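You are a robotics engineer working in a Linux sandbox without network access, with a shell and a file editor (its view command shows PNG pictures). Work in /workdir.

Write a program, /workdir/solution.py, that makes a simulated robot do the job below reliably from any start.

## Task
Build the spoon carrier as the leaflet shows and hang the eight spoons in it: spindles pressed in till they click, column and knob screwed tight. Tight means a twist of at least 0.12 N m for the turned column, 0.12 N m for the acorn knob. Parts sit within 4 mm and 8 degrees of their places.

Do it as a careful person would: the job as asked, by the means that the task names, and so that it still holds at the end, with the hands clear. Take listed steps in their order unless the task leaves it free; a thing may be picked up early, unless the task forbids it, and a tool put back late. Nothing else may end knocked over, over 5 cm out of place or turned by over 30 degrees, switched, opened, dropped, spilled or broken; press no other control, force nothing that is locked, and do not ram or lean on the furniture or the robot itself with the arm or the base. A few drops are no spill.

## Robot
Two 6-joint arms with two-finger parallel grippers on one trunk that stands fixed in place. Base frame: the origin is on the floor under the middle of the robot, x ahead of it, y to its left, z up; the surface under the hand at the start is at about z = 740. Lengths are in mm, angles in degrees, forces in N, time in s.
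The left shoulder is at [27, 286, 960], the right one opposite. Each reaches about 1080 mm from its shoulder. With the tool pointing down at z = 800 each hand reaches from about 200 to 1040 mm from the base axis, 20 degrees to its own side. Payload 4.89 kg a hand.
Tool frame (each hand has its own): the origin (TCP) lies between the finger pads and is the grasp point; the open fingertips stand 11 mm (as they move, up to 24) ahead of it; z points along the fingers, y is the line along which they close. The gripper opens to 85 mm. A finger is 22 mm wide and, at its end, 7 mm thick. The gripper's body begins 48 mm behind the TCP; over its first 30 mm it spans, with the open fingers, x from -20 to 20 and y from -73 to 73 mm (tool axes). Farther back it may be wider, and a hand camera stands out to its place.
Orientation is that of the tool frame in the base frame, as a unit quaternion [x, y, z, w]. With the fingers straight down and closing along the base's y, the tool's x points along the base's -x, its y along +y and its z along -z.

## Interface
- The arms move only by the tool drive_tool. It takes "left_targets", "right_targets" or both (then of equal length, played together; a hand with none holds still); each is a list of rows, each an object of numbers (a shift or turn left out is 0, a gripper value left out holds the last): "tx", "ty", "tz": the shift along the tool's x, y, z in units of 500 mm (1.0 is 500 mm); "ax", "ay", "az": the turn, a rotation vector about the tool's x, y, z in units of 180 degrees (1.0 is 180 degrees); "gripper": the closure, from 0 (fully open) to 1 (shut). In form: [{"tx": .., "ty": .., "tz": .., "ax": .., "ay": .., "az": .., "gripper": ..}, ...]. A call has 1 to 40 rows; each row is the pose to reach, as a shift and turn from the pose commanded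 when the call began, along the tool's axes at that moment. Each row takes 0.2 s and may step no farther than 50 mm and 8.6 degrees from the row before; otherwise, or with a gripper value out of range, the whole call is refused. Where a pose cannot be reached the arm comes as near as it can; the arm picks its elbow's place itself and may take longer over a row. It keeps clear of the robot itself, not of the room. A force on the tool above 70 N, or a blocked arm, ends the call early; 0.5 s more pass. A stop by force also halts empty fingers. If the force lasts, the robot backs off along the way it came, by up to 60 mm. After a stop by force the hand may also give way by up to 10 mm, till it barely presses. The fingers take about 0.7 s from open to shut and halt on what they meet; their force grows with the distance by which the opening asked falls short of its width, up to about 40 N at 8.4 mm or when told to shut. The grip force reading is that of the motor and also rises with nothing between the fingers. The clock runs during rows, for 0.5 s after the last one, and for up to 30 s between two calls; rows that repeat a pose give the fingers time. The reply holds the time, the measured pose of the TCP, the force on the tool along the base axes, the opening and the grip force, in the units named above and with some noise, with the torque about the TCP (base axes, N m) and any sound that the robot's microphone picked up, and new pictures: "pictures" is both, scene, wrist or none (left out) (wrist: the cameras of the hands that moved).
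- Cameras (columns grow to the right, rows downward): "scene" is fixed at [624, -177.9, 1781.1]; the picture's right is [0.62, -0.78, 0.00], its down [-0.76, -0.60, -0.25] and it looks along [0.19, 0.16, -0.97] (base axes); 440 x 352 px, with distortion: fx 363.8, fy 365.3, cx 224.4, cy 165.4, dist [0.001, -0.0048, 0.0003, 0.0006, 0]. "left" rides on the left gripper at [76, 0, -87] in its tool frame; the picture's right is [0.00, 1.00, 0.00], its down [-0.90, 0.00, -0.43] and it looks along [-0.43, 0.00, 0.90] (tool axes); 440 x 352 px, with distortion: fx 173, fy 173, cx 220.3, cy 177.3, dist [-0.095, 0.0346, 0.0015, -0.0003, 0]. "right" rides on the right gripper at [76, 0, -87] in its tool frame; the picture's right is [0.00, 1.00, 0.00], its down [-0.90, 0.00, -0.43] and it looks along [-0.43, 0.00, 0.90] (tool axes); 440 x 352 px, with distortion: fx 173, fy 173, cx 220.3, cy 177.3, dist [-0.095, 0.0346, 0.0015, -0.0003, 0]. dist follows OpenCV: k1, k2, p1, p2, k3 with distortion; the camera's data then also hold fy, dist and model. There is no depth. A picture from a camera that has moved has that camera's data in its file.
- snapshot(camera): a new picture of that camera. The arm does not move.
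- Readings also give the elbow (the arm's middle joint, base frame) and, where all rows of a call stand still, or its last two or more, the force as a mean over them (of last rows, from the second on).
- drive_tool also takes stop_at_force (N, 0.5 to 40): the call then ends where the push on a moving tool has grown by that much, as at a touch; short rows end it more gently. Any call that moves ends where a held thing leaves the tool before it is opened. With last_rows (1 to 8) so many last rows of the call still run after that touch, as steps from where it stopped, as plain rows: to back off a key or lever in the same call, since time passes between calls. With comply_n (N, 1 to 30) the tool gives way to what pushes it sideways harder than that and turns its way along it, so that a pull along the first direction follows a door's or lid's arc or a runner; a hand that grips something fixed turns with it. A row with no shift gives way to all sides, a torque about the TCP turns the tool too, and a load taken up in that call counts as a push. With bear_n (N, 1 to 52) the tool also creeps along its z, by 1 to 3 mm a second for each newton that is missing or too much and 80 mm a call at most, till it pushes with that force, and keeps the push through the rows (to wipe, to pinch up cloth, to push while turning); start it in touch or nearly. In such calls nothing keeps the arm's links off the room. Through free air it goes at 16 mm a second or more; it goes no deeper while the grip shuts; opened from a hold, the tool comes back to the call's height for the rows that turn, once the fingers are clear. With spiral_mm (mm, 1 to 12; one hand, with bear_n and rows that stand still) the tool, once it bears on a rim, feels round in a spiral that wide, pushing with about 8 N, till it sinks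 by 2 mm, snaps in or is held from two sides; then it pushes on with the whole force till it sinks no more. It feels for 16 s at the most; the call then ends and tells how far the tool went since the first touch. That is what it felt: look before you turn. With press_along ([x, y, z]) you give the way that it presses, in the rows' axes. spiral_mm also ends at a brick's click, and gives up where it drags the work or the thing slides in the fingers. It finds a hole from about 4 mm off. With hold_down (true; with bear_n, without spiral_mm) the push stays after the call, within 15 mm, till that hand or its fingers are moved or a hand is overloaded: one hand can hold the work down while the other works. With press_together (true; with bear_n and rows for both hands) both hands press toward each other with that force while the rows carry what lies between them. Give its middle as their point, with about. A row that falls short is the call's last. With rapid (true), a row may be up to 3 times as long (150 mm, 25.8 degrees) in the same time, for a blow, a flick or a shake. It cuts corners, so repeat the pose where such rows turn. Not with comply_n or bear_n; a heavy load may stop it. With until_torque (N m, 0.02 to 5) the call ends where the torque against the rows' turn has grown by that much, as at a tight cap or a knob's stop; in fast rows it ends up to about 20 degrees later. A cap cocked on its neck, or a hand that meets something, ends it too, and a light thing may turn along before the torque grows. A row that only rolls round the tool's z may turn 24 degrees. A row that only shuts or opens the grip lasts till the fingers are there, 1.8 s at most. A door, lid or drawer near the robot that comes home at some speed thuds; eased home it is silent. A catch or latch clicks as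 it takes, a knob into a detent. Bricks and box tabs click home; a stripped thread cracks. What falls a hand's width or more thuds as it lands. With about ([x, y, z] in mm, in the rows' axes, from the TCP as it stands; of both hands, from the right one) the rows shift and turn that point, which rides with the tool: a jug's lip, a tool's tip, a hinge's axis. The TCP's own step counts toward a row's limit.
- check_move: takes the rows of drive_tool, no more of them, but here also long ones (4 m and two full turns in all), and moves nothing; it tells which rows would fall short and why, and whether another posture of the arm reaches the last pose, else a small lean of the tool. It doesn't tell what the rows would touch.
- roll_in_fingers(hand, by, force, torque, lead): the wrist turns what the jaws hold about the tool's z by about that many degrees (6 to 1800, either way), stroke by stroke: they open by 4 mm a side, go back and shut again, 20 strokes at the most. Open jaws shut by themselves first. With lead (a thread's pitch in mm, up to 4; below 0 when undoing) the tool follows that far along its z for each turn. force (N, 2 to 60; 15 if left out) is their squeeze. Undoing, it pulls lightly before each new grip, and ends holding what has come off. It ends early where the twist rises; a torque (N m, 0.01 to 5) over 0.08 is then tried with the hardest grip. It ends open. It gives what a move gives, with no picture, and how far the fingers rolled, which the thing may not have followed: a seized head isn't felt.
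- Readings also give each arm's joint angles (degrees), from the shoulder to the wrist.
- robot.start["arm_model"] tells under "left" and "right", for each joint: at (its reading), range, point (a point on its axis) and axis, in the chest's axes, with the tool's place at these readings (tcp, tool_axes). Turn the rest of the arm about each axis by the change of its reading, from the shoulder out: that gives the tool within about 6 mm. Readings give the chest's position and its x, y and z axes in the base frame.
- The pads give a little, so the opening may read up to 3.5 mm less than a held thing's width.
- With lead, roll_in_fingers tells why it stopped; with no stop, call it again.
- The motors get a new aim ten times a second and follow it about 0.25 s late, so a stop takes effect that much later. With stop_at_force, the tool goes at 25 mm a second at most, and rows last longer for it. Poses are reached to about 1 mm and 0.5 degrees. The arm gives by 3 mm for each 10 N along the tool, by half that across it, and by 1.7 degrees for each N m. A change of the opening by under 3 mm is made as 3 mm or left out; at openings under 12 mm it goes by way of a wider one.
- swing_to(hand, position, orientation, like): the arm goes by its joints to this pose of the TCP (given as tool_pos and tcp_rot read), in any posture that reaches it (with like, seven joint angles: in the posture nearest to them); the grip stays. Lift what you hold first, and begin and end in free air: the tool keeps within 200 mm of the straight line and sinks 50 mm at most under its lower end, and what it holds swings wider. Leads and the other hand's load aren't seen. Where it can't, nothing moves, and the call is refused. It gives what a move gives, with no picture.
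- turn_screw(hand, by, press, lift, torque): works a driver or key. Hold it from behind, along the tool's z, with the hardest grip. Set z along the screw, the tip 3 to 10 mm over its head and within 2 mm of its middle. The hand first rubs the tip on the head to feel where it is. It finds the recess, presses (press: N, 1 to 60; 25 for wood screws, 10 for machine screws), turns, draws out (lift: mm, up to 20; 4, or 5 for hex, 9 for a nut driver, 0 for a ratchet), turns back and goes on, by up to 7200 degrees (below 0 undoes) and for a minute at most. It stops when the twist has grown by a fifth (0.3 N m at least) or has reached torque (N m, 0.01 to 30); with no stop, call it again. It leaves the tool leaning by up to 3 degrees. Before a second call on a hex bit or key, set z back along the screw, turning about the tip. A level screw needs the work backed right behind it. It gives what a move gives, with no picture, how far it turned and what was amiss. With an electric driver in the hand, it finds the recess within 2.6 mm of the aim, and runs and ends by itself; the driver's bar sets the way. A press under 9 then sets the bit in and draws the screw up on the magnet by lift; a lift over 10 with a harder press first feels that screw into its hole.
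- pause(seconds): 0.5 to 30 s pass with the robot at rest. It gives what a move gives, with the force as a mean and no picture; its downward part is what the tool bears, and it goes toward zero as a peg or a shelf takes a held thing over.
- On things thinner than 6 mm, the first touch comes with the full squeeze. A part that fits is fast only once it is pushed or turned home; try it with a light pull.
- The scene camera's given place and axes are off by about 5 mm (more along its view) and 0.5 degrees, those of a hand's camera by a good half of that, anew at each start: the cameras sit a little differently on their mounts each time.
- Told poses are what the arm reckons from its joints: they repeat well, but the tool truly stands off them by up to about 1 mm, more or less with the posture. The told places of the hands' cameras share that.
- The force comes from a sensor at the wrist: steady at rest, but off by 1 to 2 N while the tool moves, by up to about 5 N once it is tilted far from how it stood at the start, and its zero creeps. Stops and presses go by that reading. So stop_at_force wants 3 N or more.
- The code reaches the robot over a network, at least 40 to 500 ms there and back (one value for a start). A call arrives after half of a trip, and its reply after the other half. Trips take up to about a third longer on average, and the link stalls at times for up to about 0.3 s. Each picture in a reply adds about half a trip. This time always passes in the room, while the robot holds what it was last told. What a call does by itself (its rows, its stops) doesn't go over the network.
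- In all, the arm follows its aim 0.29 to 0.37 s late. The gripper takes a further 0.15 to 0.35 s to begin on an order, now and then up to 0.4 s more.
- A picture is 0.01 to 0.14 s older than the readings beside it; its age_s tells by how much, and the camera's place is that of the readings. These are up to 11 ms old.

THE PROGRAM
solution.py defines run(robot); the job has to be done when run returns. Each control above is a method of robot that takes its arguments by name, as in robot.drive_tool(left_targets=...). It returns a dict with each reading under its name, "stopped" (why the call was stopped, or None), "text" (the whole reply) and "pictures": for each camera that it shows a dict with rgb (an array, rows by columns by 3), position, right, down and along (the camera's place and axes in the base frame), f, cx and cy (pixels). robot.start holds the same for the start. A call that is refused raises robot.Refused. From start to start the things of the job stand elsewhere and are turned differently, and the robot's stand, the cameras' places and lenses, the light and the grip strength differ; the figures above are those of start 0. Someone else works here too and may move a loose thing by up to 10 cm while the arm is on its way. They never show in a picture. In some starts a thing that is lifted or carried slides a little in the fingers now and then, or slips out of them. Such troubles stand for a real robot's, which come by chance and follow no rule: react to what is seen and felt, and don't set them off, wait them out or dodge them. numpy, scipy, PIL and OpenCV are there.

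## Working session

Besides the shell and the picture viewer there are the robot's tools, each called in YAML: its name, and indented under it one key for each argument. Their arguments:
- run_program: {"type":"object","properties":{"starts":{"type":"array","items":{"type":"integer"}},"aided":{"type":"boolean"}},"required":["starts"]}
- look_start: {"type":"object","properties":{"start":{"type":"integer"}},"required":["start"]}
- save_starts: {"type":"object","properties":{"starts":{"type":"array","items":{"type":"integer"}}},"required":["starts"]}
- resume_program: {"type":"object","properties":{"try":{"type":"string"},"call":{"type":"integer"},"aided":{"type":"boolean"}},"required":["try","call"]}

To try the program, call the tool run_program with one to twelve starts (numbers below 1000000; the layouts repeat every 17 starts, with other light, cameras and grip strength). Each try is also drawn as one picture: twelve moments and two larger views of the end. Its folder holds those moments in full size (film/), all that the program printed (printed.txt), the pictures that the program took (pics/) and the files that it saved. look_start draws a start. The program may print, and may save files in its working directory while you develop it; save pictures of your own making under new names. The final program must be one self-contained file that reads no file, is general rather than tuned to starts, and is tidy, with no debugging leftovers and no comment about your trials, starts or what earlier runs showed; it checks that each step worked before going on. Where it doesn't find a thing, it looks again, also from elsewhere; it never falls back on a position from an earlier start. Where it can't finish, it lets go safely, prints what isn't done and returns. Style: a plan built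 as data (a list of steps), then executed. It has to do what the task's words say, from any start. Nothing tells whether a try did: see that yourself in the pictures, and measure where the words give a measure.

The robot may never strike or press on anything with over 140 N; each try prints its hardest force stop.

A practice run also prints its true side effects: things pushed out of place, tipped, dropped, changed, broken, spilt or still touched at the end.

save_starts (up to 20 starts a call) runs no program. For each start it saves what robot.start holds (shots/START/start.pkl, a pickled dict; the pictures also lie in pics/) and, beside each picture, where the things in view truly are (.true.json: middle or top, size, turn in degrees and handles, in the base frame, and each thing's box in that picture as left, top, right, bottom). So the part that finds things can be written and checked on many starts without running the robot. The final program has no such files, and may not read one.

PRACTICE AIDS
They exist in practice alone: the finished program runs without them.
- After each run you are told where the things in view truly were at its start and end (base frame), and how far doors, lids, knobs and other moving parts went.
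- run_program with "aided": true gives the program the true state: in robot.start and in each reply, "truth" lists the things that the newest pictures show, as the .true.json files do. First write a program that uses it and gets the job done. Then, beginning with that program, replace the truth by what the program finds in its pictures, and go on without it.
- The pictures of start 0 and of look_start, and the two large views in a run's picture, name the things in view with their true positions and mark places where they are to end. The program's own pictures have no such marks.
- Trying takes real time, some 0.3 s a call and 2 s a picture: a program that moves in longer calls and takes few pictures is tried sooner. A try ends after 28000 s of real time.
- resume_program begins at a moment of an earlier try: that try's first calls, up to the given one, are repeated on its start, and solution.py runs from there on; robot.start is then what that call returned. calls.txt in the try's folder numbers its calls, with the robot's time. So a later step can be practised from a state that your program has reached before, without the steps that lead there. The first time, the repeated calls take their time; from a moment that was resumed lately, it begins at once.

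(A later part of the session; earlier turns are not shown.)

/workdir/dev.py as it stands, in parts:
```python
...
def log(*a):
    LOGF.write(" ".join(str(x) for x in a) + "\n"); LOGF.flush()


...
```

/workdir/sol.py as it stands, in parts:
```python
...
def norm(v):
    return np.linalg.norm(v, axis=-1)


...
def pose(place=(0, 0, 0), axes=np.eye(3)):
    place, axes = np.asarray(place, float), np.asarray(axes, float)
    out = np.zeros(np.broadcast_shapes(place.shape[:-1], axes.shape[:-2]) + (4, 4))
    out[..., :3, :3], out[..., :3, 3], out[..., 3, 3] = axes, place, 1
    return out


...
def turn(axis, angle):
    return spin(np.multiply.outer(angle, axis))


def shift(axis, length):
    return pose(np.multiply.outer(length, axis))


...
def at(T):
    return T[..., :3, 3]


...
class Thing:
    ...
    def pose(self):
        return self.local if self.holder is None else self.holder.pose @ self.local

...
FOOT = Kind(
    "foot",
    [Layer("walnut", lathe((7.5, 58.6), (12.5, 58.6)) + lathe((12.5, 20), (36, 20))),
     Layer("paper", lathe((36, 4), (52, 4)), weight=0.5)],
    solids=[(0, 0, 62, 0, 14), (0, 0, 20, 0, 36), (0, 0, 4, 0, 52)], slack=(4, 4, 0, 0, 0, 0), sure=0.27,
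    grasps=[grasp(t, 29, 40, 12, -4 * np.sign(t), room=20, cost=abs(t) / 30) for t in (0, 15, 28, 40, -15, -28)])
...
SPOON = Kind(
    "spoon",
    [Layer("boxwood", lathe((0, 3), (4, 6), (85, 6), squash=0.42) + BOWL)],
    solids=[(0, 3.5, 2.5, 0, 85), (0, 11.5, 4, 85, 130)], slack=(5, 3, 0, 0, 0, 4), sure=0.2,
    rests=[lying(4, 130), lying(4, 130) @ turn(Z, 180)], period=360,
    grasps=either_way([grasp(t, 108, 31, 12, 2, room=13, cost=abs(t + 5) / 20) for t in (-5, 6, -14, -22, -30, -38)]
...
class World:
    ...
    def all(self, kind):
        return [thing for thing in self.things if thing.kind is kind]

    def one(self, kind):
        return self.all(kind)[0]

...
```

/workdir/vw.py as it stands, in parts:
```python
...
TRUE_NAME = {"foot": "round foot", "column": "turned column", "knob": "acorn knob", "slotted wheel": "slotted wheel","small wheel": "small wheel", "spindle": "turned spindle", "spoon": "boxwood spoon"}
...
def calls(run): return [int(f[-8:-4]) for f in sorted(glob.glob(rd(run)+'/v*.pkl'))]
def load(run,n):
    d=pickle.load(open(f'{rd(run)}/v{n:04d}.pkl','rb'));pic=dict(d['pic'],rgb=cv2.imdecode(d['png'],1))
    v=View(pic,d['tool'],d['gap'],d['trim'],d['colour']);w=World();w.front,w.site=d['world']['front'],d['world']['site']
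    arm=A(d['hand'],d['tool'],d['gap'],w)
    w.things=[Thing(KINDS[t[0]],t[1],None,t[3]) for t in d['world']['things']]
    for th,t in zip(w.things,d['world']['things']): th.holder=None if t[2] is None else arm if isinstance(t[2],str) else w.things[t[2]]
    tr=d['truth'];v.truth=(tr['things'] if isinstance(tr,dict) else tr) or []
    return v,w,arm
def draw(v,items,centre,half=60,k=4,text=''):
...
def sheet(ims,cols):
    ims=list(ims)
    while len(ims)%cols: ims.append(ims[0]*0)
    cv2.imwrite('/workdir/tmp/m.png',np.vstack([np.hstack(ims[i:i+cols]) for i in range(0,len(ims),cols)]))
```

```bash
cd /workdir && cat > z1.py <<'EOF'
import glob,re,sys
for f in sorted(glob.glob('runs/*/log.txt')):
    if f[5:8]<sys.argv[1]: continue
    L=open(f).read().split('\n');n=0;last=None;out=[]
    for i,l in enumerate(L):
        if l.startswith('PICK'): n+=1;last=i
        if l.startswith('TROUBLE') and ('slipped' in l or 'left the tool' in l) and last is not None and not any(x.startswith('DEVDROP') for x in L[last:i]):
            seg=[x for x in L[last:i] if re.match(r'  \d+ \d+s',x)]
            print(f[5:16],n,L[last][:38],'|',l[8:30])
            for x in seg[-3:]: print('      ',re.sub(r' +',' ',x)[:150])
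EOF
python z1.py 020
```

```text
025_start36 1 PICK foot right grasp 0 [ 711.4 -193.4 | the foot slipped out o
        30 68s r drive 4 [ 710.8 -192.6 820.4] lean0 F [-0.4 -0.4 -6.9] Tz-0.01 gap 39.1
        32 70s r drive 7 [691.8 23.3 825. ] lean1 F [-0.2 -0.9 0.4] Tz0.01 gap 29.2 STOP stopped in row 7 (right hand): the held thing left the tool; the com
        34 72s r drive 2 [693.2 23. 824. ] lean1 F [-0.5 -0.8 1.1] Tz0.01 gap 0.0
025_start39 3 PICK column left grasp 9 [913.8 407.7  | the left arm didn't ar
        247 1238s l drive 2 [668.6 0.1 949.7] lean1 F [ 0.2 -3.1 6.9] Tz0.04 gap 39.9
        248 1239s l drive 11 {'stop_at_force': 7} [667.8 -0. 941.4] lean0 F [ 0.5 -2.3 2.8] Tz0.03 gap 42.7 STOP stopped in row 5 (left hand): the force on t
        249 1240s l drive 4 [668.1 2.1 978.4] lean1 F [ 0.6 -0.7 0.2] Tz0.02 gap 32.5 STOP stopped in row 3 (left hand): the held thing left the tool; the co
027_start59 4 PICK column left grasp 17 [1004.1  238 | the column slipped out
        90 179s l drive 11 {'stop_at_force': 7} [1019.5 285.3 774.7] lean23 F [0.8 1.2 1.2] Tz-0.07 gap 40.3
        91 181s l drive 1 [1019.6 285.3 774.8] lean23 F [1. 1.2 1.2] Tz-0.06 gap 26.8
        92 182s l drive 4 [1020. 285.2 814.8] lean23 F [1.1 1.2 0.5] Tz-0.06 gap 0.0 STOP stopped in row 4 (left hand): the held thing left the tool; the com
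027_start66 11 PICK spindle left grasp 3 [851.8 325.6 | the spindle slipped ou
        250 652s l drive 1 [848. 325.3 811. ] lean20 F [ 0.3 -1. 0.5] Tz0.08 gap 12.0
        251 654s l drive 7 [847.5 325. 885.5] lean20 F [ 0.6 -0.9 -0.7] Tz0.05 gap 12.0
        252 656s l drive 21 [819.9 277.9 940.1] lean15 F [ 0.9 -0.8 0. ] Tz0.00 gap 0.0 STOP stopped in row 4 (left hand): the held thing left the tool; the 
029_start71 12 PICK spindle right grasp 0 [701.8  26. | the spindle slipped ou
        337 938s r drive 11 [626.9 48. 938.5] lean43 F [3. 5.5 2.7] Tz-0.19 gap 12.4
        339 943s r drive 12 [649.4 -46.4 976.3] lean38 F [-2.3 5.1 16.9] Tz0.23 gap 16.8
        340 944s r drive 1 [648.8 -49.7 956. ] lean34 F [ 0.7 -0.5 0.6] Tz0.09 gap 0.0 STOP stopped in row 1 (right hand): the held thing left the tool; the 
029_start73 8 PICK spindle left grasp 0 [897.  156.1 | the spindle slipped ou
        173 468s l drive 1 [897.3 155.8 812.4] lean0 F [ 0.5 -0.8 1. ] Tz0.03 gap 12.4
        174 470s l drive 7 [897. 155.8 893.7] lean0 F [ 0.4 -0.7 -0.4] Tz-0.01 gap 12.4
        175 472s l drive 13 [773.7 68.4 976.2] lean0 F [ 0.7 -0.9 -0.5] Tz0.00 gap 0.0 STOP stopped in row 9 (left hand): the held thing left the tool; the c
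029_start78 1 PICK small wheel right grasp 0 [772.8  | the small wheel slippe
        29 72s r drive 11 {'stop_at_force': 7} [771.5 79. 776.3] lean0 F [-0.2 -0.8 0.5] Tz0.01 gap 45.9
        30 74s r drive 1 [771.6 79. 776.5] lean0 F [ 0. -0.9 0.3] Tz0.00 gap 30.0
        31 75s r drive 4 [771.6 79. 816.2] lean0 F [ 0.3 -0.9 -0.3] Tz0.00 gap 0.0 STOP stopped in row 4 (right hand): the held thing left the tool; the comm
032_start83 2 PICK knob right grasp 5 [ 796.6 -335.5 | the knob slipped out o
        48 119s r drive 1 [ 802.8 -344.2 766.7] lean44 F [-0.4 0.7 0.9] Tz-0.02 gap 27.2
        49 120s r drive 4 [ 803.1 -344.5 806.2] lean44 F [0.3 0.5 0.8] Tz0.03 gap 27.2
        50 122s r drive 16 [ 755.7 -314. 807.1] lean28 F [-0.5 0.5 0.9] Tz-0.03 gap 0.0 STOP stopped in row 5 (right hand): the held thing left the tool; the
032_start83 13 PICK spindle left grasp 0 [859.6 361.7 | the spindle slipped ou
        288 764s l drive 11 {'stop_at_force': 7} [859.8 361.7 810.7] lean0 F [ 0.3 -0.2 0.8] Tz0.02 gap 22.8
        289 765s l drive 1 [859.8 361.7 810.9] lean0 F [ 0.5 -0.3 1. ] Tz0.01 gap 12.0
        290 767s l drive 7 [859.9 361.7 893. ] lean0 F [ 0.6 -0.2 -0.1] Tz-0.01 gap 0.0 STOP stopped in row 7 (left hand): the held thing left the tool; the 
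032_start84 3 PICK knob right grasp 8 [ 697.  -202.  | the knob slipped out o
        66 186s r drive 1 [ 702.6 -197. 768. ] lean32 F [-0.1 0.1 -0.5] Tz0.06 gap 26.8
        67 188s r drive 4 [ 702.5 -197.1 808.2] lean32 F [ 0. 0.7 -1.7] Tz0.07 gap 26.8
        68 191s r drive 21 [ 709.6 -192.5 858.2] lean40 F [ 0. 0.7 -0.5] Tz0.09 gap 0.0 STOP stopped in row 14 (right hand): the held thing left the tool; th
032_start86 35 PICK spoon right grasp 14 [925.5 -88.8 | the spoon slipped out 
        901 2327s r drive 4 [880.3 -92.1 804.7] lean2 F [ 0. 0.2 -1.6] Tz0.02 gap 31.3
        902 2332s r drive 21 [ 792.8 -198. 955.3] lean4 F [ 0.4 0.7 -2. ] Tz0.02 gap 30.7
        903 2334s r drive 21 [ 767.1 -227. 957. ] lean5 F [ 0.1 0.9 -0.7] Tz0.02 gap 0.0 STOP stopped in row 5 (right hand): the held thing left the tool; th
032_start88 1 PICK small wheel right grasp 0 [704.8  | the small wheel slippe
        28 81s r drive 11 {'stop_at_force': 7} [703.3 12. 776. ] lean0 F [-0.2 0.4 -0.1] Tz0.02 gap 46.1
        29 82s r drive 1 [703.2 12.1 776.1] lean0 F [0. 0.5 0.1] Tz0.02 gap 29.3
        30 84s r drive 4 [703.3 12. 816.4] lean0 F [-0.6 0.3 -0.8] Tz0.01 gap 0.0 STOP stopped in row 4 (right hand): the held thing left the tool; the comma
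032_start88 3 PICK foot right grasp 0 [898.4 -79.4 7 | the foot slipped out o
        63 144s r drive 1 [899.3 -79.6 783.8] lean1 F [-1.8 -0.5 4.2] Tz-0.06 gap 39.6
        64 146s r drive 4 [899.5 -80. 820.7] lean1 F [ 0.1 0.3 -7.4] Tz0.00 gap 39.6
        65 147s r drive 1 [899.1 -79.7 824. ] lean0 F [-0.3 0. 0. ] Tz0.01 gap 0.0 STOP stopped in row 1 (right hand): the held thing left the tool; the comm
032_start88 3 PICK foot right grasp 0 [898.4 -79.4 7 | the right arm didn't a
        64 146s r drive 4 [899.5 -80. 820.7] lean1 F [ 0.1 0.3 -7.4] Tz0.00 gap 39.6
        65 147s r drive 1 [899.1 -79.7 824. ] lean0 F [-0.3 0. 0. ] Tz0.01 gap 0.0 STOP stopped in row 1 (right hand): the held thing left the tool; the comm
        66 148s r drive 4 [905.1 -79.7 830.7] lean2 F [-0.1 0.1 -0.1] Tz0.01 gap 0.0 STOP stopped in row 1 (right hand): the held thing left the tool; the co
032_start88 28 PICK spoon right grasp 4 [ 872.  -387. | the spoon slipped out 
        1251 3326s r drive 11 {'stop_at_force': 7} [ 867.3 -386.1 883. ] lean30 F [-0.1 -1.4 -1.3] Tz0.06 gap 44.9
        1252 3328s r drive 1 [ 867.2 -386.1 883.1] lean30 F [-0.4 -1.2 -0.9] Tz0.04 gap 30.7
        1253 3329s r drive 9 [ 867.1 -386.1 944.1] lean30 F [-0.4 -1.4 -2.1] Tz0.05 gap 0.0 STOP stopped in row 5 (right hand): the held thing left the tool;
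032_start89 33 PICK spoon right grasp 2 [868.4 -51.3  | the spoon slipped out 
        754 2029s r drive 11 {'stop_at_force': 7} [866.9 -51.3 883.9] lean14 F [-0.9 1. 0.8] Tz0.02 gap 44.5
        755 2031s r drive 1 [866.8 -51.3 884.1] lean14 F [-0.9 1.3 0.7] Tz0.00 gap 30.7
        756 2033s r drive 9 [866.9 -51.1 942. ] lean14 F [-0.9 1.6 0.2] Tz-0.04 gap 0.0 STOP stopped in row 5 (right hand): the held thing left the tool; the
032_start90 2 PICK foot right grasp 4 [925.4 -18.2 7 | the foot slipped out o
        47 113s r drive 4 [926.2 -17.6 821.6] lean16 F [-0.7 0.9 -7.2] Tz-0.07 gap 40.1
        48 114s r drive 1 [925.3 -17.5 825.4] lean16 F [-0.2 0.4 -6.6] Tz-0.05 gap 40.1
        49 116s r drive 7 [705.7 14.6 825.7] lean16 F [-0.2 0.4 0.4] Tz-0.02 gap 2.0 STOP stopped in row 6 (right hand): the held thing left the tool; the co
032_start91 11 PICK spindle left grasp 48 [765.   46. | the spindle slipped ou
        287 772s l drive 1 [793.1 50.4 767.9] lean18 F [-0.1 0.1 -0.4] Tz0.02 gap 13.3
        288 774s l drive 4 [792.9 50.5 807.6] lean18 F [ 0.3 0.2 -1.5] Tz0.01 gap 13.3
        289 778s l drive 21 [770.6 73.7 848.9] lean17 F [ 0.5 0.6 -1.3] Tz0.01 gap 0.0 STOP stopped in row 12 (left hand): the held thing left the tool; the 
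032_start91 12 PICK spindle left grasp 14 [798.5 120. | the spindle slipped ou
        318 841s l drive 4 [788.1 108.5 806.7] lean2 F [-0.3 0.2 -0.8] Tz0.01 gap 12.5
        319 846s l drive 21 [757.3 137.8 863.9] lean1 F [ 0.8 0. -0.3] Tz0.00 gap 12.5
        320 848s l drive 20 [750. 145.4 879.5] lean2 F [ 1. 0.4 -0.8] Tz-0.02 gap 0.0 STOP stopped in row 6 (left hand): the held thing left the tool; the co
032_start91 14 PICK spindle left grasp 8 [767.8 225.5 | the spindle slipped ou
        375 956s l drive 1 [860.5 80.8 889.3] lean46 F [-1.8 0.6 -0.8] Tz-0.01 gap 11.9
        376 957s l drive 2 [860.8 79.7 890.5] lean46 F [-2.1 0.6 -0.9] Tz-0.01 gap 11.9
        377 958s l drive 5 [860.1 80. 827.8] lean46 F [-1.4 0.3 0.6] Tz0.02 gap 0.0 STOP stopped in row 5 (left hand): the held thing left the tool; the comm
032_start91 25 PICK small wheel right grasp 0 [ 771.1 | the small wheel slippe
        781 1826s r drive 11 {'stop_at_force': 7} [ 770.2 -275.8 775.3] lean0 F [ 0. -0.4 0.8] Tz0.00 gap 46.1
        782 1828s r drive 1 [ 770.2 -275.8 775.3] lean0 F [ 0.1 -0.2 1.2] Tz0.01 gap 29.9
        783 1830s r drive 4 [ 770.7 -275.6 815.5] lean0 F [-0.3 -0.5 -0.2] Tz-0.02 gap 0.0 STOP stopped in row 4 (right hand): the held thing left the tool; 
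032_start93 15 PICK spindle left grasp 1 [941.3 184.7 | the left arm didn't ar
        337 864s l drive 1 [669. 91.2 893.4] lean9 F [-0.1 -0.1 0. ] Tz0.01 gap 22.4
        338 866s l drive 4 [661.6 92.6 937.3] lean9 F [0.3 0. 0. ] Tz-0.01 gap 22.4
        339 884s l drive 21 [667.3 95.2 984.9] lean6 F [ 0.3 0.2 -0.3] Tz-0.01 gap 0.0 STOP stopped in row 10 (left hand): the held thing left the tool; the 
```

```bash
cd /workdir && cat > z2.py <<'EOF'
from vw import *
ims=[]
for s in (92,86,91):
    r=f'032_start{s}'
    for n in calls(r)[-2:]:
        v,w,a=load(r,n); ims.append(draw(v,[],at(w.one(FOOT).pose)+110*Z,half=75,k=4,text=f'{s} {n}'))
sheet(ims,3)
EOF
python z2.py
```

```text
(no output)
```

View /workdir/tmp/m.png

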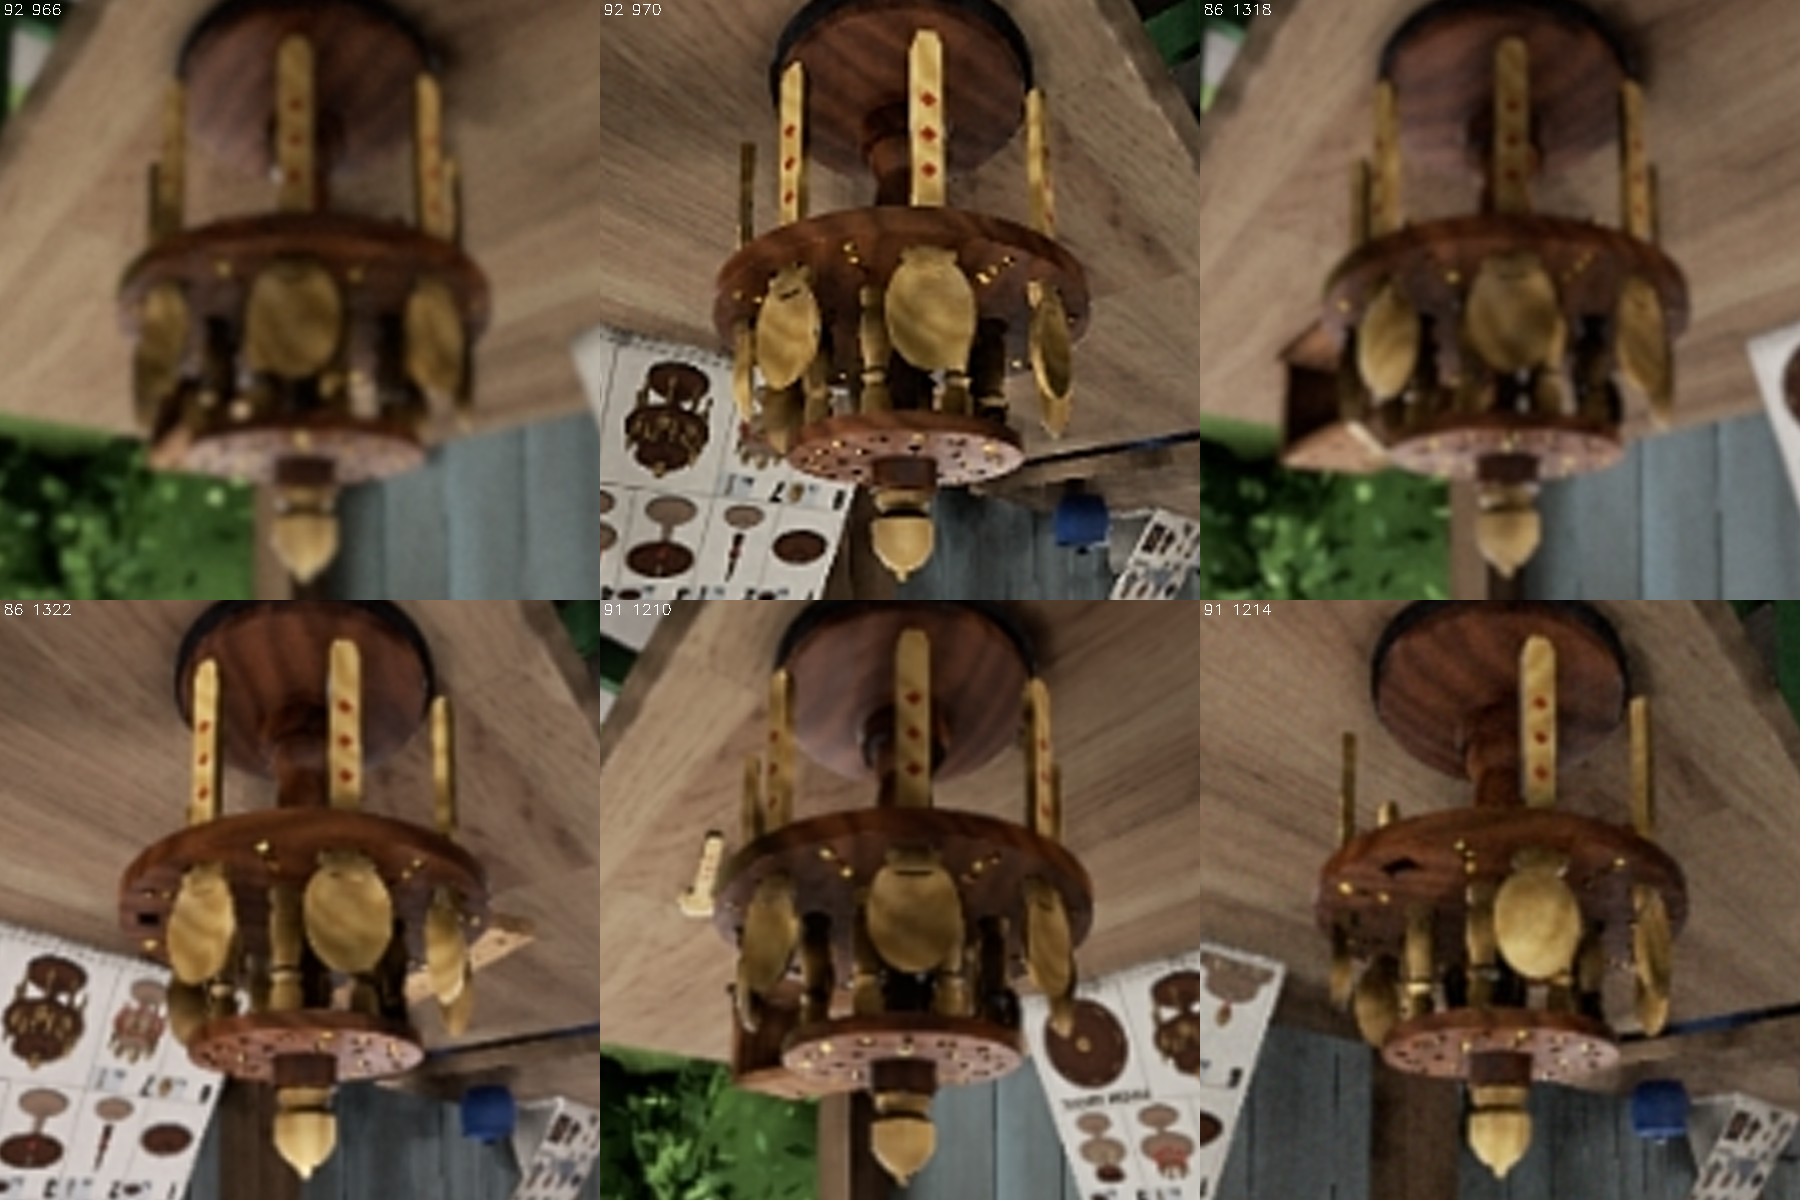

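```bash
cd /workdir && ls -t tmp | head -60 | tr '\n' ' '; ls pics | head; ls tmp | grep -i leaf; python - <<'EOF'
from vw import *
v,w,a=load('032_start91',1214); print([t for t in v.truth if 'spoon' in t['name']][:3])
EOF
```

```text
m.png yb.txt ya.txt stage_16_spoon.pkl stage_15_spoon.pkl stage_16_spindle.pkl stage_14_spoon.pkl stage_13_spoon.pkl stage_15_spindle.pkl stage_14_spindle.pkl stage_12_spoon.pkl stage_13_spindle.pkl stage_11_spoon.pkl stage_12_spindle.pkl stage_10_spoon.pkl stage_11_spindle.pkl stage_10_spindle.pkl stage_9_spoon.pkl stage_9_spindle.pkl stage_8_spoon.pkl stage_7_spoon.pkl stage_8_spindle.pkl stage_6_spoon.pkl stage_7_spindle.pkl stage_6_spindle.pkl stage_5_spoon.pkl stage_4_spoon.pkl stage_3_spoon.pkl stage_5_spindle.pkl stage_4_spindle.pkl stage_3_spindle.pkl stage_2_spoon.pkl stage_1_spoon.pkl stage_2_spindle.pkl stage_1_spindle.pkl stage_0_spoon.pkl stage_0_spindle.pkl fb.txt fa.txt dev_solution.py found_82_451.pkl found_82_403.pkl found_80_505.pkl found_80_444.pkl found_70_431.pkl found_69_506.pkl found_69_420.pkl found_68_685.pkl found_68_608.pkl found_82_149.pkl found_80_310.pkl found_73_211.pkl found_71_414.pkl found_71_292.pkl found_70_222.pkl found_69_182.pkl found_68_302.pkl f2.txt f1.txt worlds.pkl [{'name': 'boxwood spoon', 'centre': [622.0, -9.0, 843.0], 'size': [31.0, 8.0, 130.0], 'yaw': -97.0, 'tilt': 0, 'foot_top_z': [778.0, 909.0]}, {'name': 'boxwood spoon', 'centre': [699.0, -250.0, 744.0], 'size': [31.0, 8.0, 130.0], 'yaw': 18.0, 'tilt': 89, 'foot_top_z': [739.0, 748.0]}, {'name': 'boxwood spoon', 'centre': [702.0, 53.0, 843.0], 'size': [31.0, 8.0, 130.0], 'yaw': 173.0, 'tilt': 0, 'foot_top_z': [778.0, 909.0]}]
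```

```bash
cd /workdir && ls runs | head -30 | tr '\n' ' '; for d in runs/00[1-4]*; do echo $d; ls $d $d/pics | head -40 | tr '\n' ' '; echo; done
```

```text
002_start15 003_start0 004_start0 005_start0 006_start4 007_start4 008_start4 009_start4 010_start4 011_start4 012_start4 013_start4 014_start4 015_start4 016_start4 017_start4 018_start4 019_start4 020_start4 021_start4 022_start17 022_start18 022_start19 023_start20 023_start21 023_start22 023_start23 023_start24 023_start25 023_start26 runs/002_start15
runs/002_start15: pics  runs/002_start15/pics: 000_left.json 000_left.png 000_right.json 000_right.png 000_scene.json 000_scene.png 
runs/003_start0
runs/003_start0: a.pkl b.pkl c.pkl calls.txt film film.png pics printed.txt solution.py  runs/003_start0/pics: 000_left.json 000_left.png 000_right.json 000_right.png 000_scene.json 000_scene.png 003_right.json 003_right.png 006_right.json 006_right.png 010_left.json 010_left.png 
runs/004_start0
runs/004_start0: calls.txt col1.pkl f1.pkl film film.png k1.pkl l1.pkl l2.pkl l3.pkl l4.pkl pics printed.txt s1.pkl s2.pkl sn1.pkl sn2.pkl solution.py sp1.pkl sp2.pkl w1.pkl w2.pkl  runs/004_start0/pics: 000_left.json 000_left.png 000_right.json 000_right.png 000_scene.json 000_scene.png 005_left.json 005_left.png 007_left.json 007_left.png 009_left.json 009_left.png 012_left.json 012_left.png 015_left.json 015_left.png 
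```

```bash
cd /workdir && python - <<'EOF'
import pickle,cv2,numpy as np
def pics(f):
    d=pickle.load(open(f'runs/004_start0/{f}.pkl','rb'))
    p=d['pictures'] if 'pictures' in d else d
    return [v['rgb'] for v in p.values() if isinstance(v,dict) and 'rgb' in v] or [p['rgb']]
ims=[cv2.resize(pics(f)[0][...,::-1],None,fx=2,fy=2,interpolation=cv2.INTER_CUBIC) for f in ('l1','l2','l3','l4')]
cv2.imwrite('tmp/m.png',np.vstack([np.hstack(ims[:2]),np.hstack(ims[2:])]))
EOF
```

```text
(no output)
```

View /workdir/tmp/m.png

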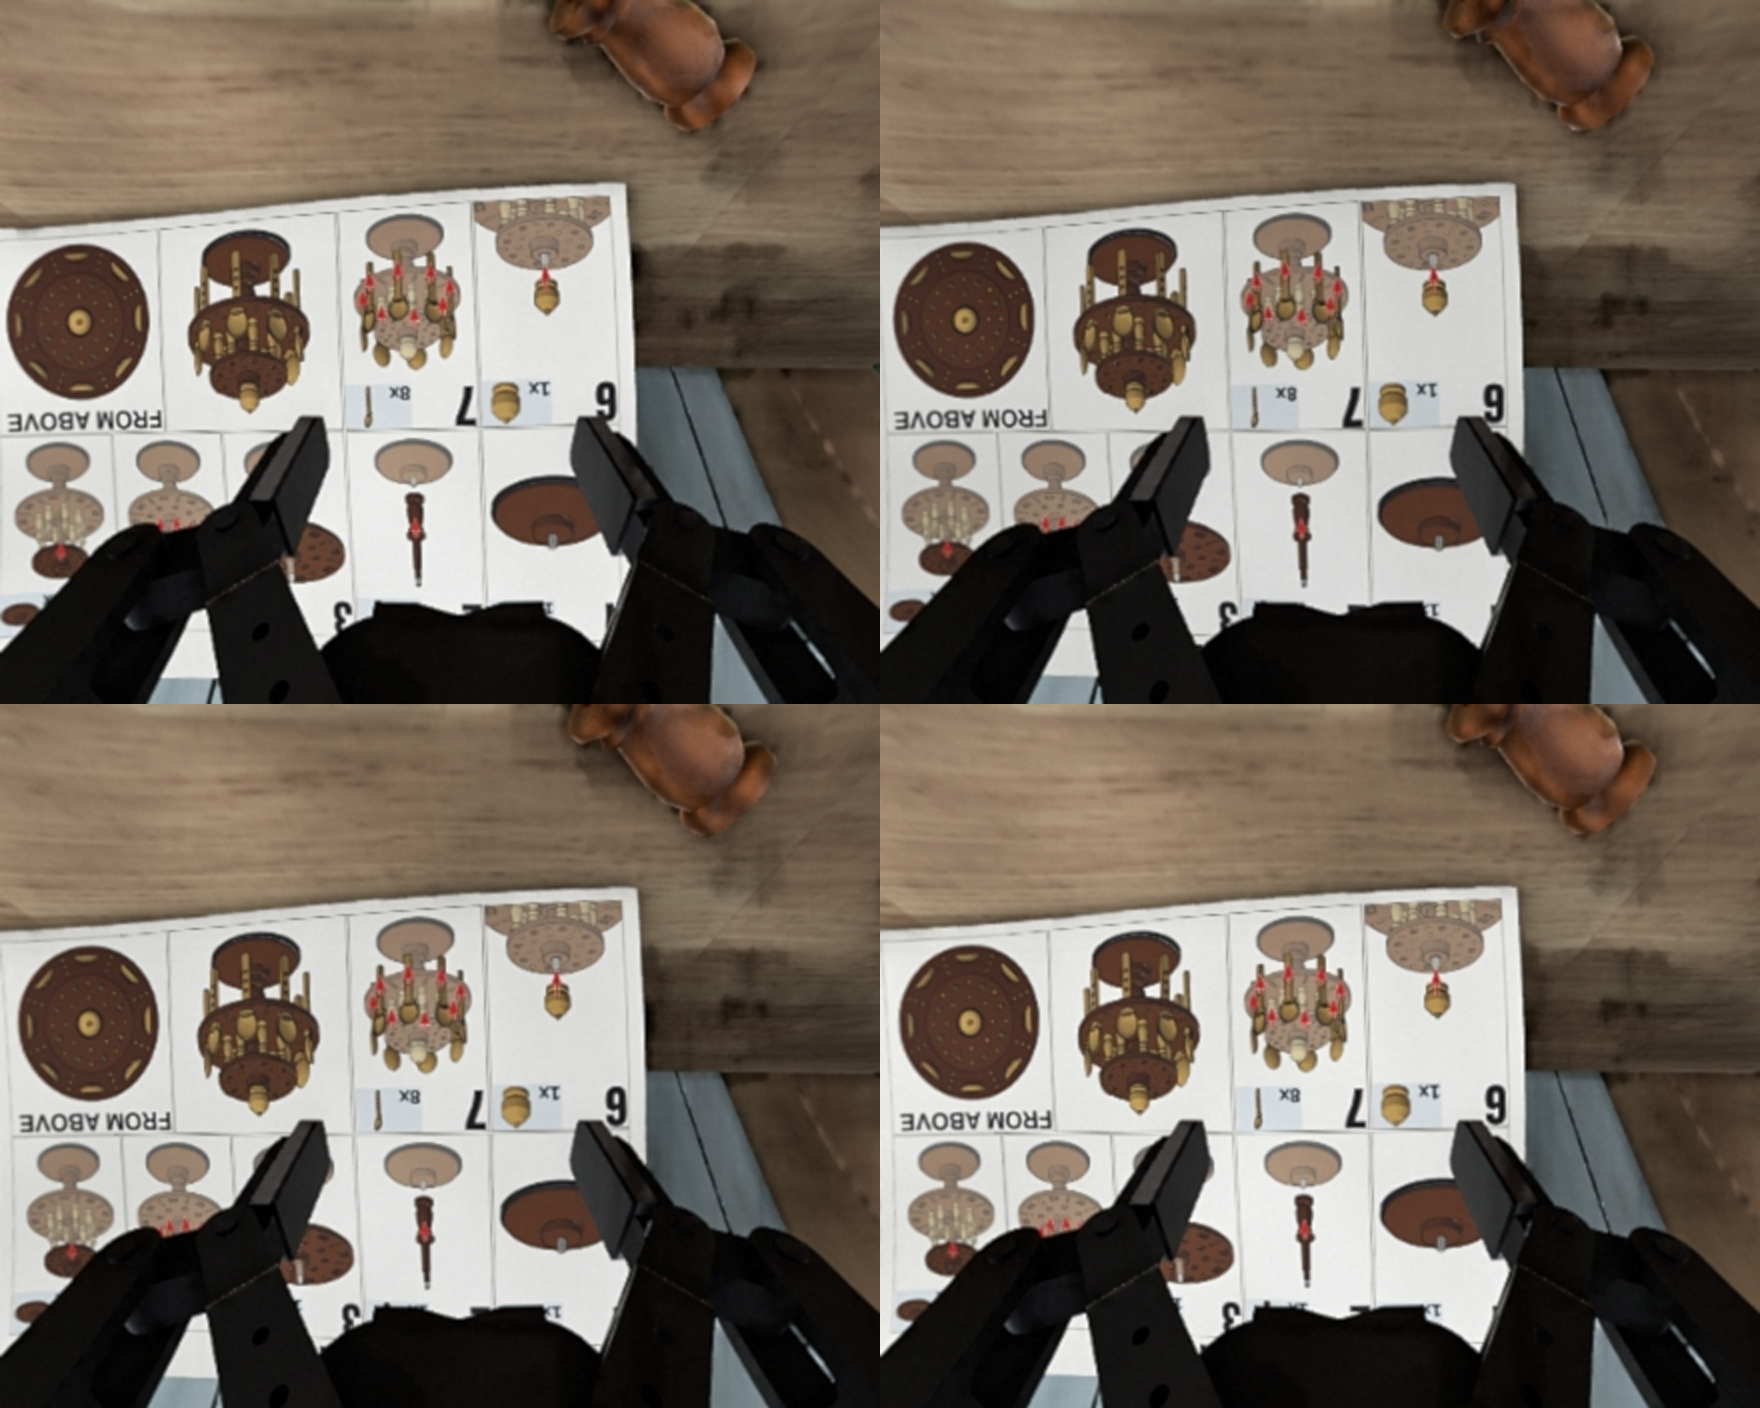

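```bash
cd /workdir && cat > ds.py <<'EOF'
"""dataset: every find of a stray spindle/spoon in a run"""
from vw import *
import re
def finds(pattern,kind):
    for d in sorted(glob.glob('runs/'+pattern)):
        L=open(d+'/log.txt').read().split('\n');start=0
        for i,l in enumerate(L):
            if l.startswith(('FIND','CONFIRM','PICK','DRAGGED','DEVDROP','STEP')):
                if l.startswith(f'FIND {kind} ') and not l.startswith(('FIND spoon rack','FIND spindle block')):
                    ns=[int(x.split()[0]) for x in L[start:i] if x.endswith(' look')]
                    if ns: yield d,ns,not L[i-1].startswith('TROUBLE'),l,[x for x in L[start:i] if x.startswith('  locate')]
                start=i
def stray(d,ns,kind):
    """world at the first view, the thing sought, and the true candidates that no known part explains"""
    v,w,arm=load(d,ns[0])
    c=[t for t in w.things if t.kind.name==kind and t.lost] or [t for t in w.things if t.kind.name==kind and t.holder is None]
    th=c[0];known=[t.middle for t in w.things if t.kind.name==kind and t is not th]
    tr={}
    for n in ns[:5]:
        for t in load(d,n)[0].truth:
            if t['name']==TRUE_NAME[kind] and min(norm(k-t['centre']) for k in known)>7: tr[tuple(np.round(t['centre'],-1))]=t
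    return w,th,list(tr.values())
EOF
cat > z3.py <<'EOF'
from ds import *
out=[]
for d,ns,ok,l,loc in finds('032*','spoon'):
    w,th,tr=stray(d,ns,'spoon')
    print(d[-2:],ns[0],len(ns),'ok ' if ok else 'NO ',loc[-1][15:],'|',*[(np.array(t['centre']),t['tilt'],t['yaw']) for t in tr])
    out.append((d,ns,ok,tr))
pickle.dump(out,open('tmp/ds_spoon.pkl','wb'))
EOF
python z3.py | sed 's/array//g; s/  */ /g'
```

```text
83 702 16 ok [ 720.6 -104.6 744. ] tilt 90 0.29 | (([ 718., -105., 744.]), 89, -92.0)
83 819 3 ok [ 845.9 -152.4 830.4] tilt 2 0.36 seat | (([ 848., -153., 829.]), 0, -107.0)
83 838 6 ok [ 757.3 -127.3 751.3] tilt 85 0.28 | (([ 757., -127., 751.]), 89, -73.0)
83 850 3 ok [ 758. -127.1 751.2] tilt 85 0.27 | (([ 757., -127., 751.]), 89, -73.0)
83 870 3 ok [ 669.3 -275.1 744. ] tilt 90 0.28 | (([ 670., -274., 744.]), 89, 180.0)
83 931 3 ok [ 748.4 -174.6 744. ] tilt 90 0.33 | (([ 747., -174., 744.]), 89, -92.0)
83 952 3 ok [669.9 252.3 744. ] tilt 90 0.27 | (([668., 249., 744.]), 89, 0.0)
83 978 3 ok [722.7 171.7 744. ] tilt 90 0.27 | (([723., 172., 744.]), 89, 44.0)
85 859 6 ok [ 858.6 -232. 856.6] tilt 91 0.26 | (([ 860., -233., 854.]), 89, 171.0)
85 883 3 ok [ 865.3 -301.2 828.1] tilt 1 0.33 seat | (([ 865., -301., 829.]), 1, -101.0)
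85 901 3 ok [ 865.4 -300.8 827.9] tilt 1 0.34 seat | (([ 865., -300., 829.]), 0, -101.0)
85 938 4 ok [ 858.2 -212.1 842.4] tilt 107 0.21 | (([ 860., -233., 854.]), 89, 171.0)
85 953 16 ok [1101.2 -111.3 745.7] tilt 92 0.26 | (([ 860., -233., 854.]), 89, 171.0)
86 826 3 ok [ 826. -224. 829.4] tilt 0 0.37 seat | (([ 827., -226., 829.]), 0, -88.0)
86 877 6 ok [924.9 -89.3 744. ] tilt 90 0.33 | (([927., -90., 744.]), 89, -86.0)
86 890 3 ok [925.5 -88.8 744. ] tilt 90 0.32 | (([927., -90., 744.]), 89, -86.0)
86 910 30 NO [ 785.7 -312.7 868.7] tilt 9 0.14 | (([ 762., -306., 853.]), 89, -97.0)
86 984 30 NO [ 761.5 -304.1 855.1] tilt 82 0.17 | (([ 762., -306., 853.]), 89, -97.0)
86 1056 30 NO [ 761.6 -305. 853.1] tilt 79 0.16 | (([ 762., -306., 853.]), 89, -97.0)
86 1128 30 NO [713.9 27. 812.4] tilt 153 0.01 | (([ 762., -306., 853.]), 89, -97.0)
86 1239 6 ok [ 662.4 -130.8 744. ] tilt 90 0.33 | (([ 763., -302., 853.]), 89, -103.0) (([ 663., -132., 744.]), 89, -138.0)
86 1272 3 ok [ 693.9 -201. 744. ] tilt 90 0.40 | (([ 763., -302., 853.]), 89, -103.0) (([ 695., -203., 744.]), 89, -135.0) (([ 769., -305., 853.]), 89, -99.0)
86 1293 3 ok [ 670. -271.5 744. ] tilt 90 0.35 | (([ 779., -286., 854.]), 89, -136.0) (([ 670., -272., 744.]), 89, 0.0)
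87 653 3 ok [ 841.3 -112.4 830. ] tilt 1 0.35 seat | (([ 842., -113., 829.]), 0, -77.0)
87 705 16 ok [964.2 37.5 744. ] tilt 90 0.34 | (([964., 39., 744.]), 89, 178.0)
87 757 19 ok [ 987. -249.6 744. ] tilt 90 0.36 | (([ 986., -251., 752.]), 98, -65.0)
87 857 3 ok [893.5 68. 744. ] tilt 90 0.31 | (([893., 69., 744.]), 89, 178.0) (([ 986., -251., 752.]), 98, -65.0)
87 877 3 ok [697.3 302.3 744. ] tilt 90 0.25 | (([695., 299., 744.]), 89, -45.0) (([ 986., -251., 752.]), 98, -65.0)
88 1099 6 ok [853.8 -44.2 744. ] tilt 90 0.24 | (([854., -42., 744.]), 89, 172.0)
88 1112 30 NO [850.3 -40.4 744. ] tilt 90 0.19 | (([854., -42., 744.]), 89, 172.0)
88 1182 30 ok [725.5 29.4 867.3] tilt 16 0.20 | (([854., -42., 744.]), 89, 172.0)
88 1260 3 ok [ 872.9 -388.2 828.2] tilt 2 0.27 seat | (([ 873., -387., 829.]), 0, -101.0) (([854., -42., 744.]), 89, 172.0)
88 1278 3 ok [ 873. -389.2 828.4] tilt 2 0.29 seat | (([ 873., -387., 829.]), 0, -102.0) (([854., -42., 744.]), 89, 172.0)
88 1312 9 ok [853.3 -45.5 744. ] tilt 90 0.25 | (([ 779., -177., 744.]), 89, 51.0) (([854., -42., 744.]), 89, 172.0)
88 1333 18 ok [ 779.5 -180.2 744. ] tilt 90 0.20 | (([ 779., -177., 744.]), 89, 51.0) (([854., -42., 744.]), 89, 172.0)
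88 1379 6 ok [854. -44.3 744. ] tilt 90 0.23 | (([ 779., -177., 744.]), 89, 51.0) (([854., -42., 744.]), 89, 172.0)
88 1458 30 NO [ 778.8 -178.5 744. ] tilt 90 0.20 | (([ 779., -177., 744.]), 89, 51.0)
88 1536 30 NO [731.5 36. 869.7] tilt 3 0.08 | (([ 779., -177., 744.]), 89, 51.0)
88 1607 30 NO [728.8 33.8 877.8] tilt 6 0.11 | (([ 779., -177., 744.]), 89, 51.0)
88 1678 30 NO [720. 43. 853.9] tilt 25 0.03 | (([ 779., -177., 744.]), 89, 51.0)
88 1751 18 ok [ 779.2 -180.1 744. ] tilt 90 0.21 | (([ 779., -177., 744.]), 89, 51.0)
88 1790 30 NO [725. 27.3 861.1] tilt 4 0.13 | (([ 779., -177., 744.]), 89, 51.0)
88 1863 29 ok [726. 32.5 880.4] tilt 16 0.24 | (([ 779., -177., 744.]), 89, 51.0)
88 1934 3 ok [724.7 29.3 862.9] tilt 15 0.20 | (([ 779., -177., 744.]), 89, 51.0)
88 1948 30 NO [ 779. -178.4 744. ] tilt 90 0.18 | (([ 779., -177., 744.]), 89, 51.0)
89 604 3 ok [ 900. -171.9 827.8] tilt 0 0.35 seat | (([ 900., -172., 829.]), 0, -102.0)
89 654 3 ok [879.9 3.9 827.7] tilt 1 0.35 seat | (([881., 3., 829.]), 0, -103.0)
89 704 3 ok [922.7 -62.2 831.2] tilt 0 0.43 seat | (([924., -62., 829.]), 0, -102.0)
89 763 3 ok [868.1 -52.2 831.2] tilt 1 0.38 seat | (([869., -52., 829.]), 1, -102.0)
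90 1301 3 ok [ 792.2 -163.3 827.3] tilt 1 0.39 seat | (([ 793., -161., 829.]), 0, -63.0)
90 1335 3 ok [ 766.1 -238.8 831.4] tilt 1 0.39 seat | (([ 767., -237., 829.]), 1, -64.0)
90 1399 3 ok [ 841.5 -264.5 826.9] tilt 1 0.38 seat | (([ 842., -263., 829.]), 0, -63.0)
91 899 3 ok [ 923.3 -392.1 830. ] tilt 1 0.28 seat | (([ 923., -391., 829.]), 1, -102.0)
91 919 6 ok [ 826.8 -240.1 744. ] tilt 90 0.31 | (([ 827., -239., 744.]), 89, -170.0)
91 931 3 ok [ 827.4 -239.1 744. ] tilt 90 0.29 | (([ 827., -239., 744.]), 89, -170.0)
91 1028 6 ok [ 842.9 -193.3 744. ] tilt 90 0.33 | (([ 843., -194., 744.]), 89, 169.0)
91 1040 3 ok [ 843.5 -196. 744. ] tilt 90 0.30 | (([ 843., -194., 744.]), 89, 169.0)
91 1062 3 ok [ 855.5 -199.5 744. ] tilt 90 0.37 | (([ 856., -197., 744.]), 89, 164.0)
91 1068 3 ok [ 855.9 -198.4 744. ] tilt 90 0.35 | (([ 856., -197., 744.]), 89, 164.0)
91 1092 3 ok [ 855.3 -196.7 744. ] tilt 90 0.33 | (([ 855., -197., 744.]), 89, 161.0)
91 1098 3 ok [ 855.4 -198.1 744. ] tilt 90 0.35 | (([ 855., -197., 744.]), 89, 161.0)
91 1121 3 ok [ 865. -201.7 744. ] tilt 90 0.35 | (([ 865., -201., 744.]), 89, 156.0)
91 1127 3 ok [ 864.4 -202.5 744. ] tilt 90 0.35 | (([ 865., -201., 744.]), 89, 156.0)
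91 1147 3 ok [ 697.3 -255.3 744. ] tilt 90 0.24 | (([ 696., -252., 744.]), 89, 0.0)
91 1170 3 ok [ 697.9 -251.9 744. ] tilt 90 0.27 | (([ 696., -251., 744.]), 89, 6.0)
91 1176 3 ok [ 698.1 -254.9 744. ] tilt 90 0.26 | (([ 696., -251., 744.]), 89, 6.0)
92 781 3 ok [ 778.1 -202. 827.4] tilt 1 0.35 seat | (([ 778., -203., 829.]), 0, -76.0)
92 799 3 ok [ 778.5 -202.6 826.5] tilt 1 0.39 seat | (([ 778., -203., 829.]), 1, -75.0)
92 850 6 ok [ 715.6 -100.1 744. ] tilt 90 0.34 | (([717., -99., 744.]), 89, -87.0)
92 941 3 ok [ 730.8 -137.9 744. ] tilt 90 0.29 | (([ 732., -135., 744.]), 89, -87.0)
93 1023 3 ok [ 776.2 -196.9 830.3] tilt 1 0.36 seat | (([ 776., -198., 829.]), 0, -71.0)
93 1046 16 ok [ 983. -256.4 744. ] tilt 90 0.35 | (([ 983., -257., 744.]), 89, 92.0)
93 1082 3 ok [ 983.6 -256.5 744. ] tilt 90 0.33 | (([ 983., -257., 744.]), 89, 92.0)
93 1103 3 ok [822. -47.4 744. ] tilt 90 0.35 | (([821., -49., 744.]), 89, -45.0)
93 1124 3 ok [ 671.9 -197.8 744. ] tilt 90 0.38 | (([ 670., -198., 744.]), 89, -179.0)
93 1164 19 ok [ 677.6 -385.4 744. ] tilt 90 0.26 | (([ 677., -386., 744.]), 89, 141.0)
93 1206 3 ok [ 677.9 -385.4 744. ] tilt 90 0.34 | (([ 677., -386., 744.]), 89, 141.0)
94 874 3 ok [ 830.2 -141.6 827.9] tilt 2 0.39 seat | (([ 829., -141., 829.]), 0, -93.0)
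94 898 3 ok [ 766.5 -249.4 829.7] tilt 1 0.23 seat | (([ 766., -249., 829.]), 0, -93.0)
94 933 3 ok [ 823.1 -191.9 829.5] tilt 5 0.31 | (([ 827., -195., 829.]), 0, -94.0)
94 941 3 ok [ 828.1 -192.4 830.9] tilt 7 0.26 | (([ 827., -195., 829.]), 0, -94.0)
94 953 3 ok [ 827.6 -192.8 829.8] tilt 6 0.28 | (([ 827., -195., 829.]), 0, -94.0)
94 1008 30 NO [865.7 111.4 744. ] tilt 90 0.20 | (([867., 115., 744.]), 89, 50.0)
94 1080 30 NO [865.6 120.1 739.7] tilt 83 0.10 | (([867., 115., 744.]), 89, 50.0)
94 1152 30 NO [867.3 120.9 742.7] tilt 88 0.09 | (([867., 115., 744.]), 89, 50.0)
94 1225 30 NO [868.7 116.1 742.5] tilt 84 0.08 | (([867., 115., 744.]), 89, 50.0)
94 1299 30 NO [864.7 119.8 739.9] tilt 84 0.09 | (([867., 115., 744.]), 89, 50.0)
```

```bash
cd /workdir && cat > z4.py <<'EOF'
from ds import *
out=[];ims=[];seen=set()
for d,ns,ok,tr in pickle.load(open('tmp/ds_spoon.pkl','rb')):
    if not ok or len(ns)>19: continue
    nxt=[n for n in calls(d) if n>ns[-1]][0]
    w=load(d,nxt)[1]
    c=[(norm(th.middle-t['centre']),th,t) for th in w.all(SPOON) for t in tr if th.holder is None and t['tilt']>60]
    if not c: continue
    e,th,t=min(c,key=lambda x:x[0])
    if e>10: continue
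    a=th.pose[:3,2];x=turn(Z,t['yaw'])[:3,0];up=np.cross(a,x)[2]
    out.append((d,ns[-3:],th.pose,up<0,t))
    print(d[-2:],ns[-1],f'{up:.2f}',end=' | ')
    if (d,up<0) in seen: continue
    seen.add((d,up<0))
    ims+=[draw(load(d,n)[0],[],at(th.pose@shift(Z,100)),half=33,k=4,text=f'{d[-2:]} {n} {"UP" if up<0 else "DOWN"}') for n in ns[-3:]]
pickle.dump(out,open('tmp/ds_face.pkl','wb'))
sheet(ims,6)
EOF
python z4.py
```

```text
83 737 -1.00 | 83 848 -1.00 | 83 854 -1.00 | 83 874 -1.00 | 83 935 -1.00 | 83 956 -1.00 | 83 982 -1.00 | 85 869 1.00 | 86 888 1.00 | 86 894 1.00 | 86 1249 1.00 | 86 1276 1.00 | 86 1297 1.00 | 87 741 -1.00 | 87 799 -1.00 | 87 861 -1.00 | 87 881 -1.00 | 88 1109 1.00 | 88 1329 1.00 | 88 1370 -1.00 | 88 1389 1.00 | 88 1788 -1.00 | 91 929 1.00 | 91 937 1.00 | 91 1038 1.00 | 91 1044 1.00 | 91 1066 1.00 | 91 1072 1.00 | 91 1096 1.00 | 91 1103 1.00 | 91 1125 1.00 | 91 1131 1.00 | 91 1151 1.00 | 91 1174 1.00 | 91 1180 1.00 | 92 862 1.00 | 92 945 1.00 | 93 1080 -1.00 | 93 1087 -1.00 | 93 1108 -1.00 | 93 1128 -1.00 | 93 1204 -1.00 | 93 1210 -1.00 | 
```

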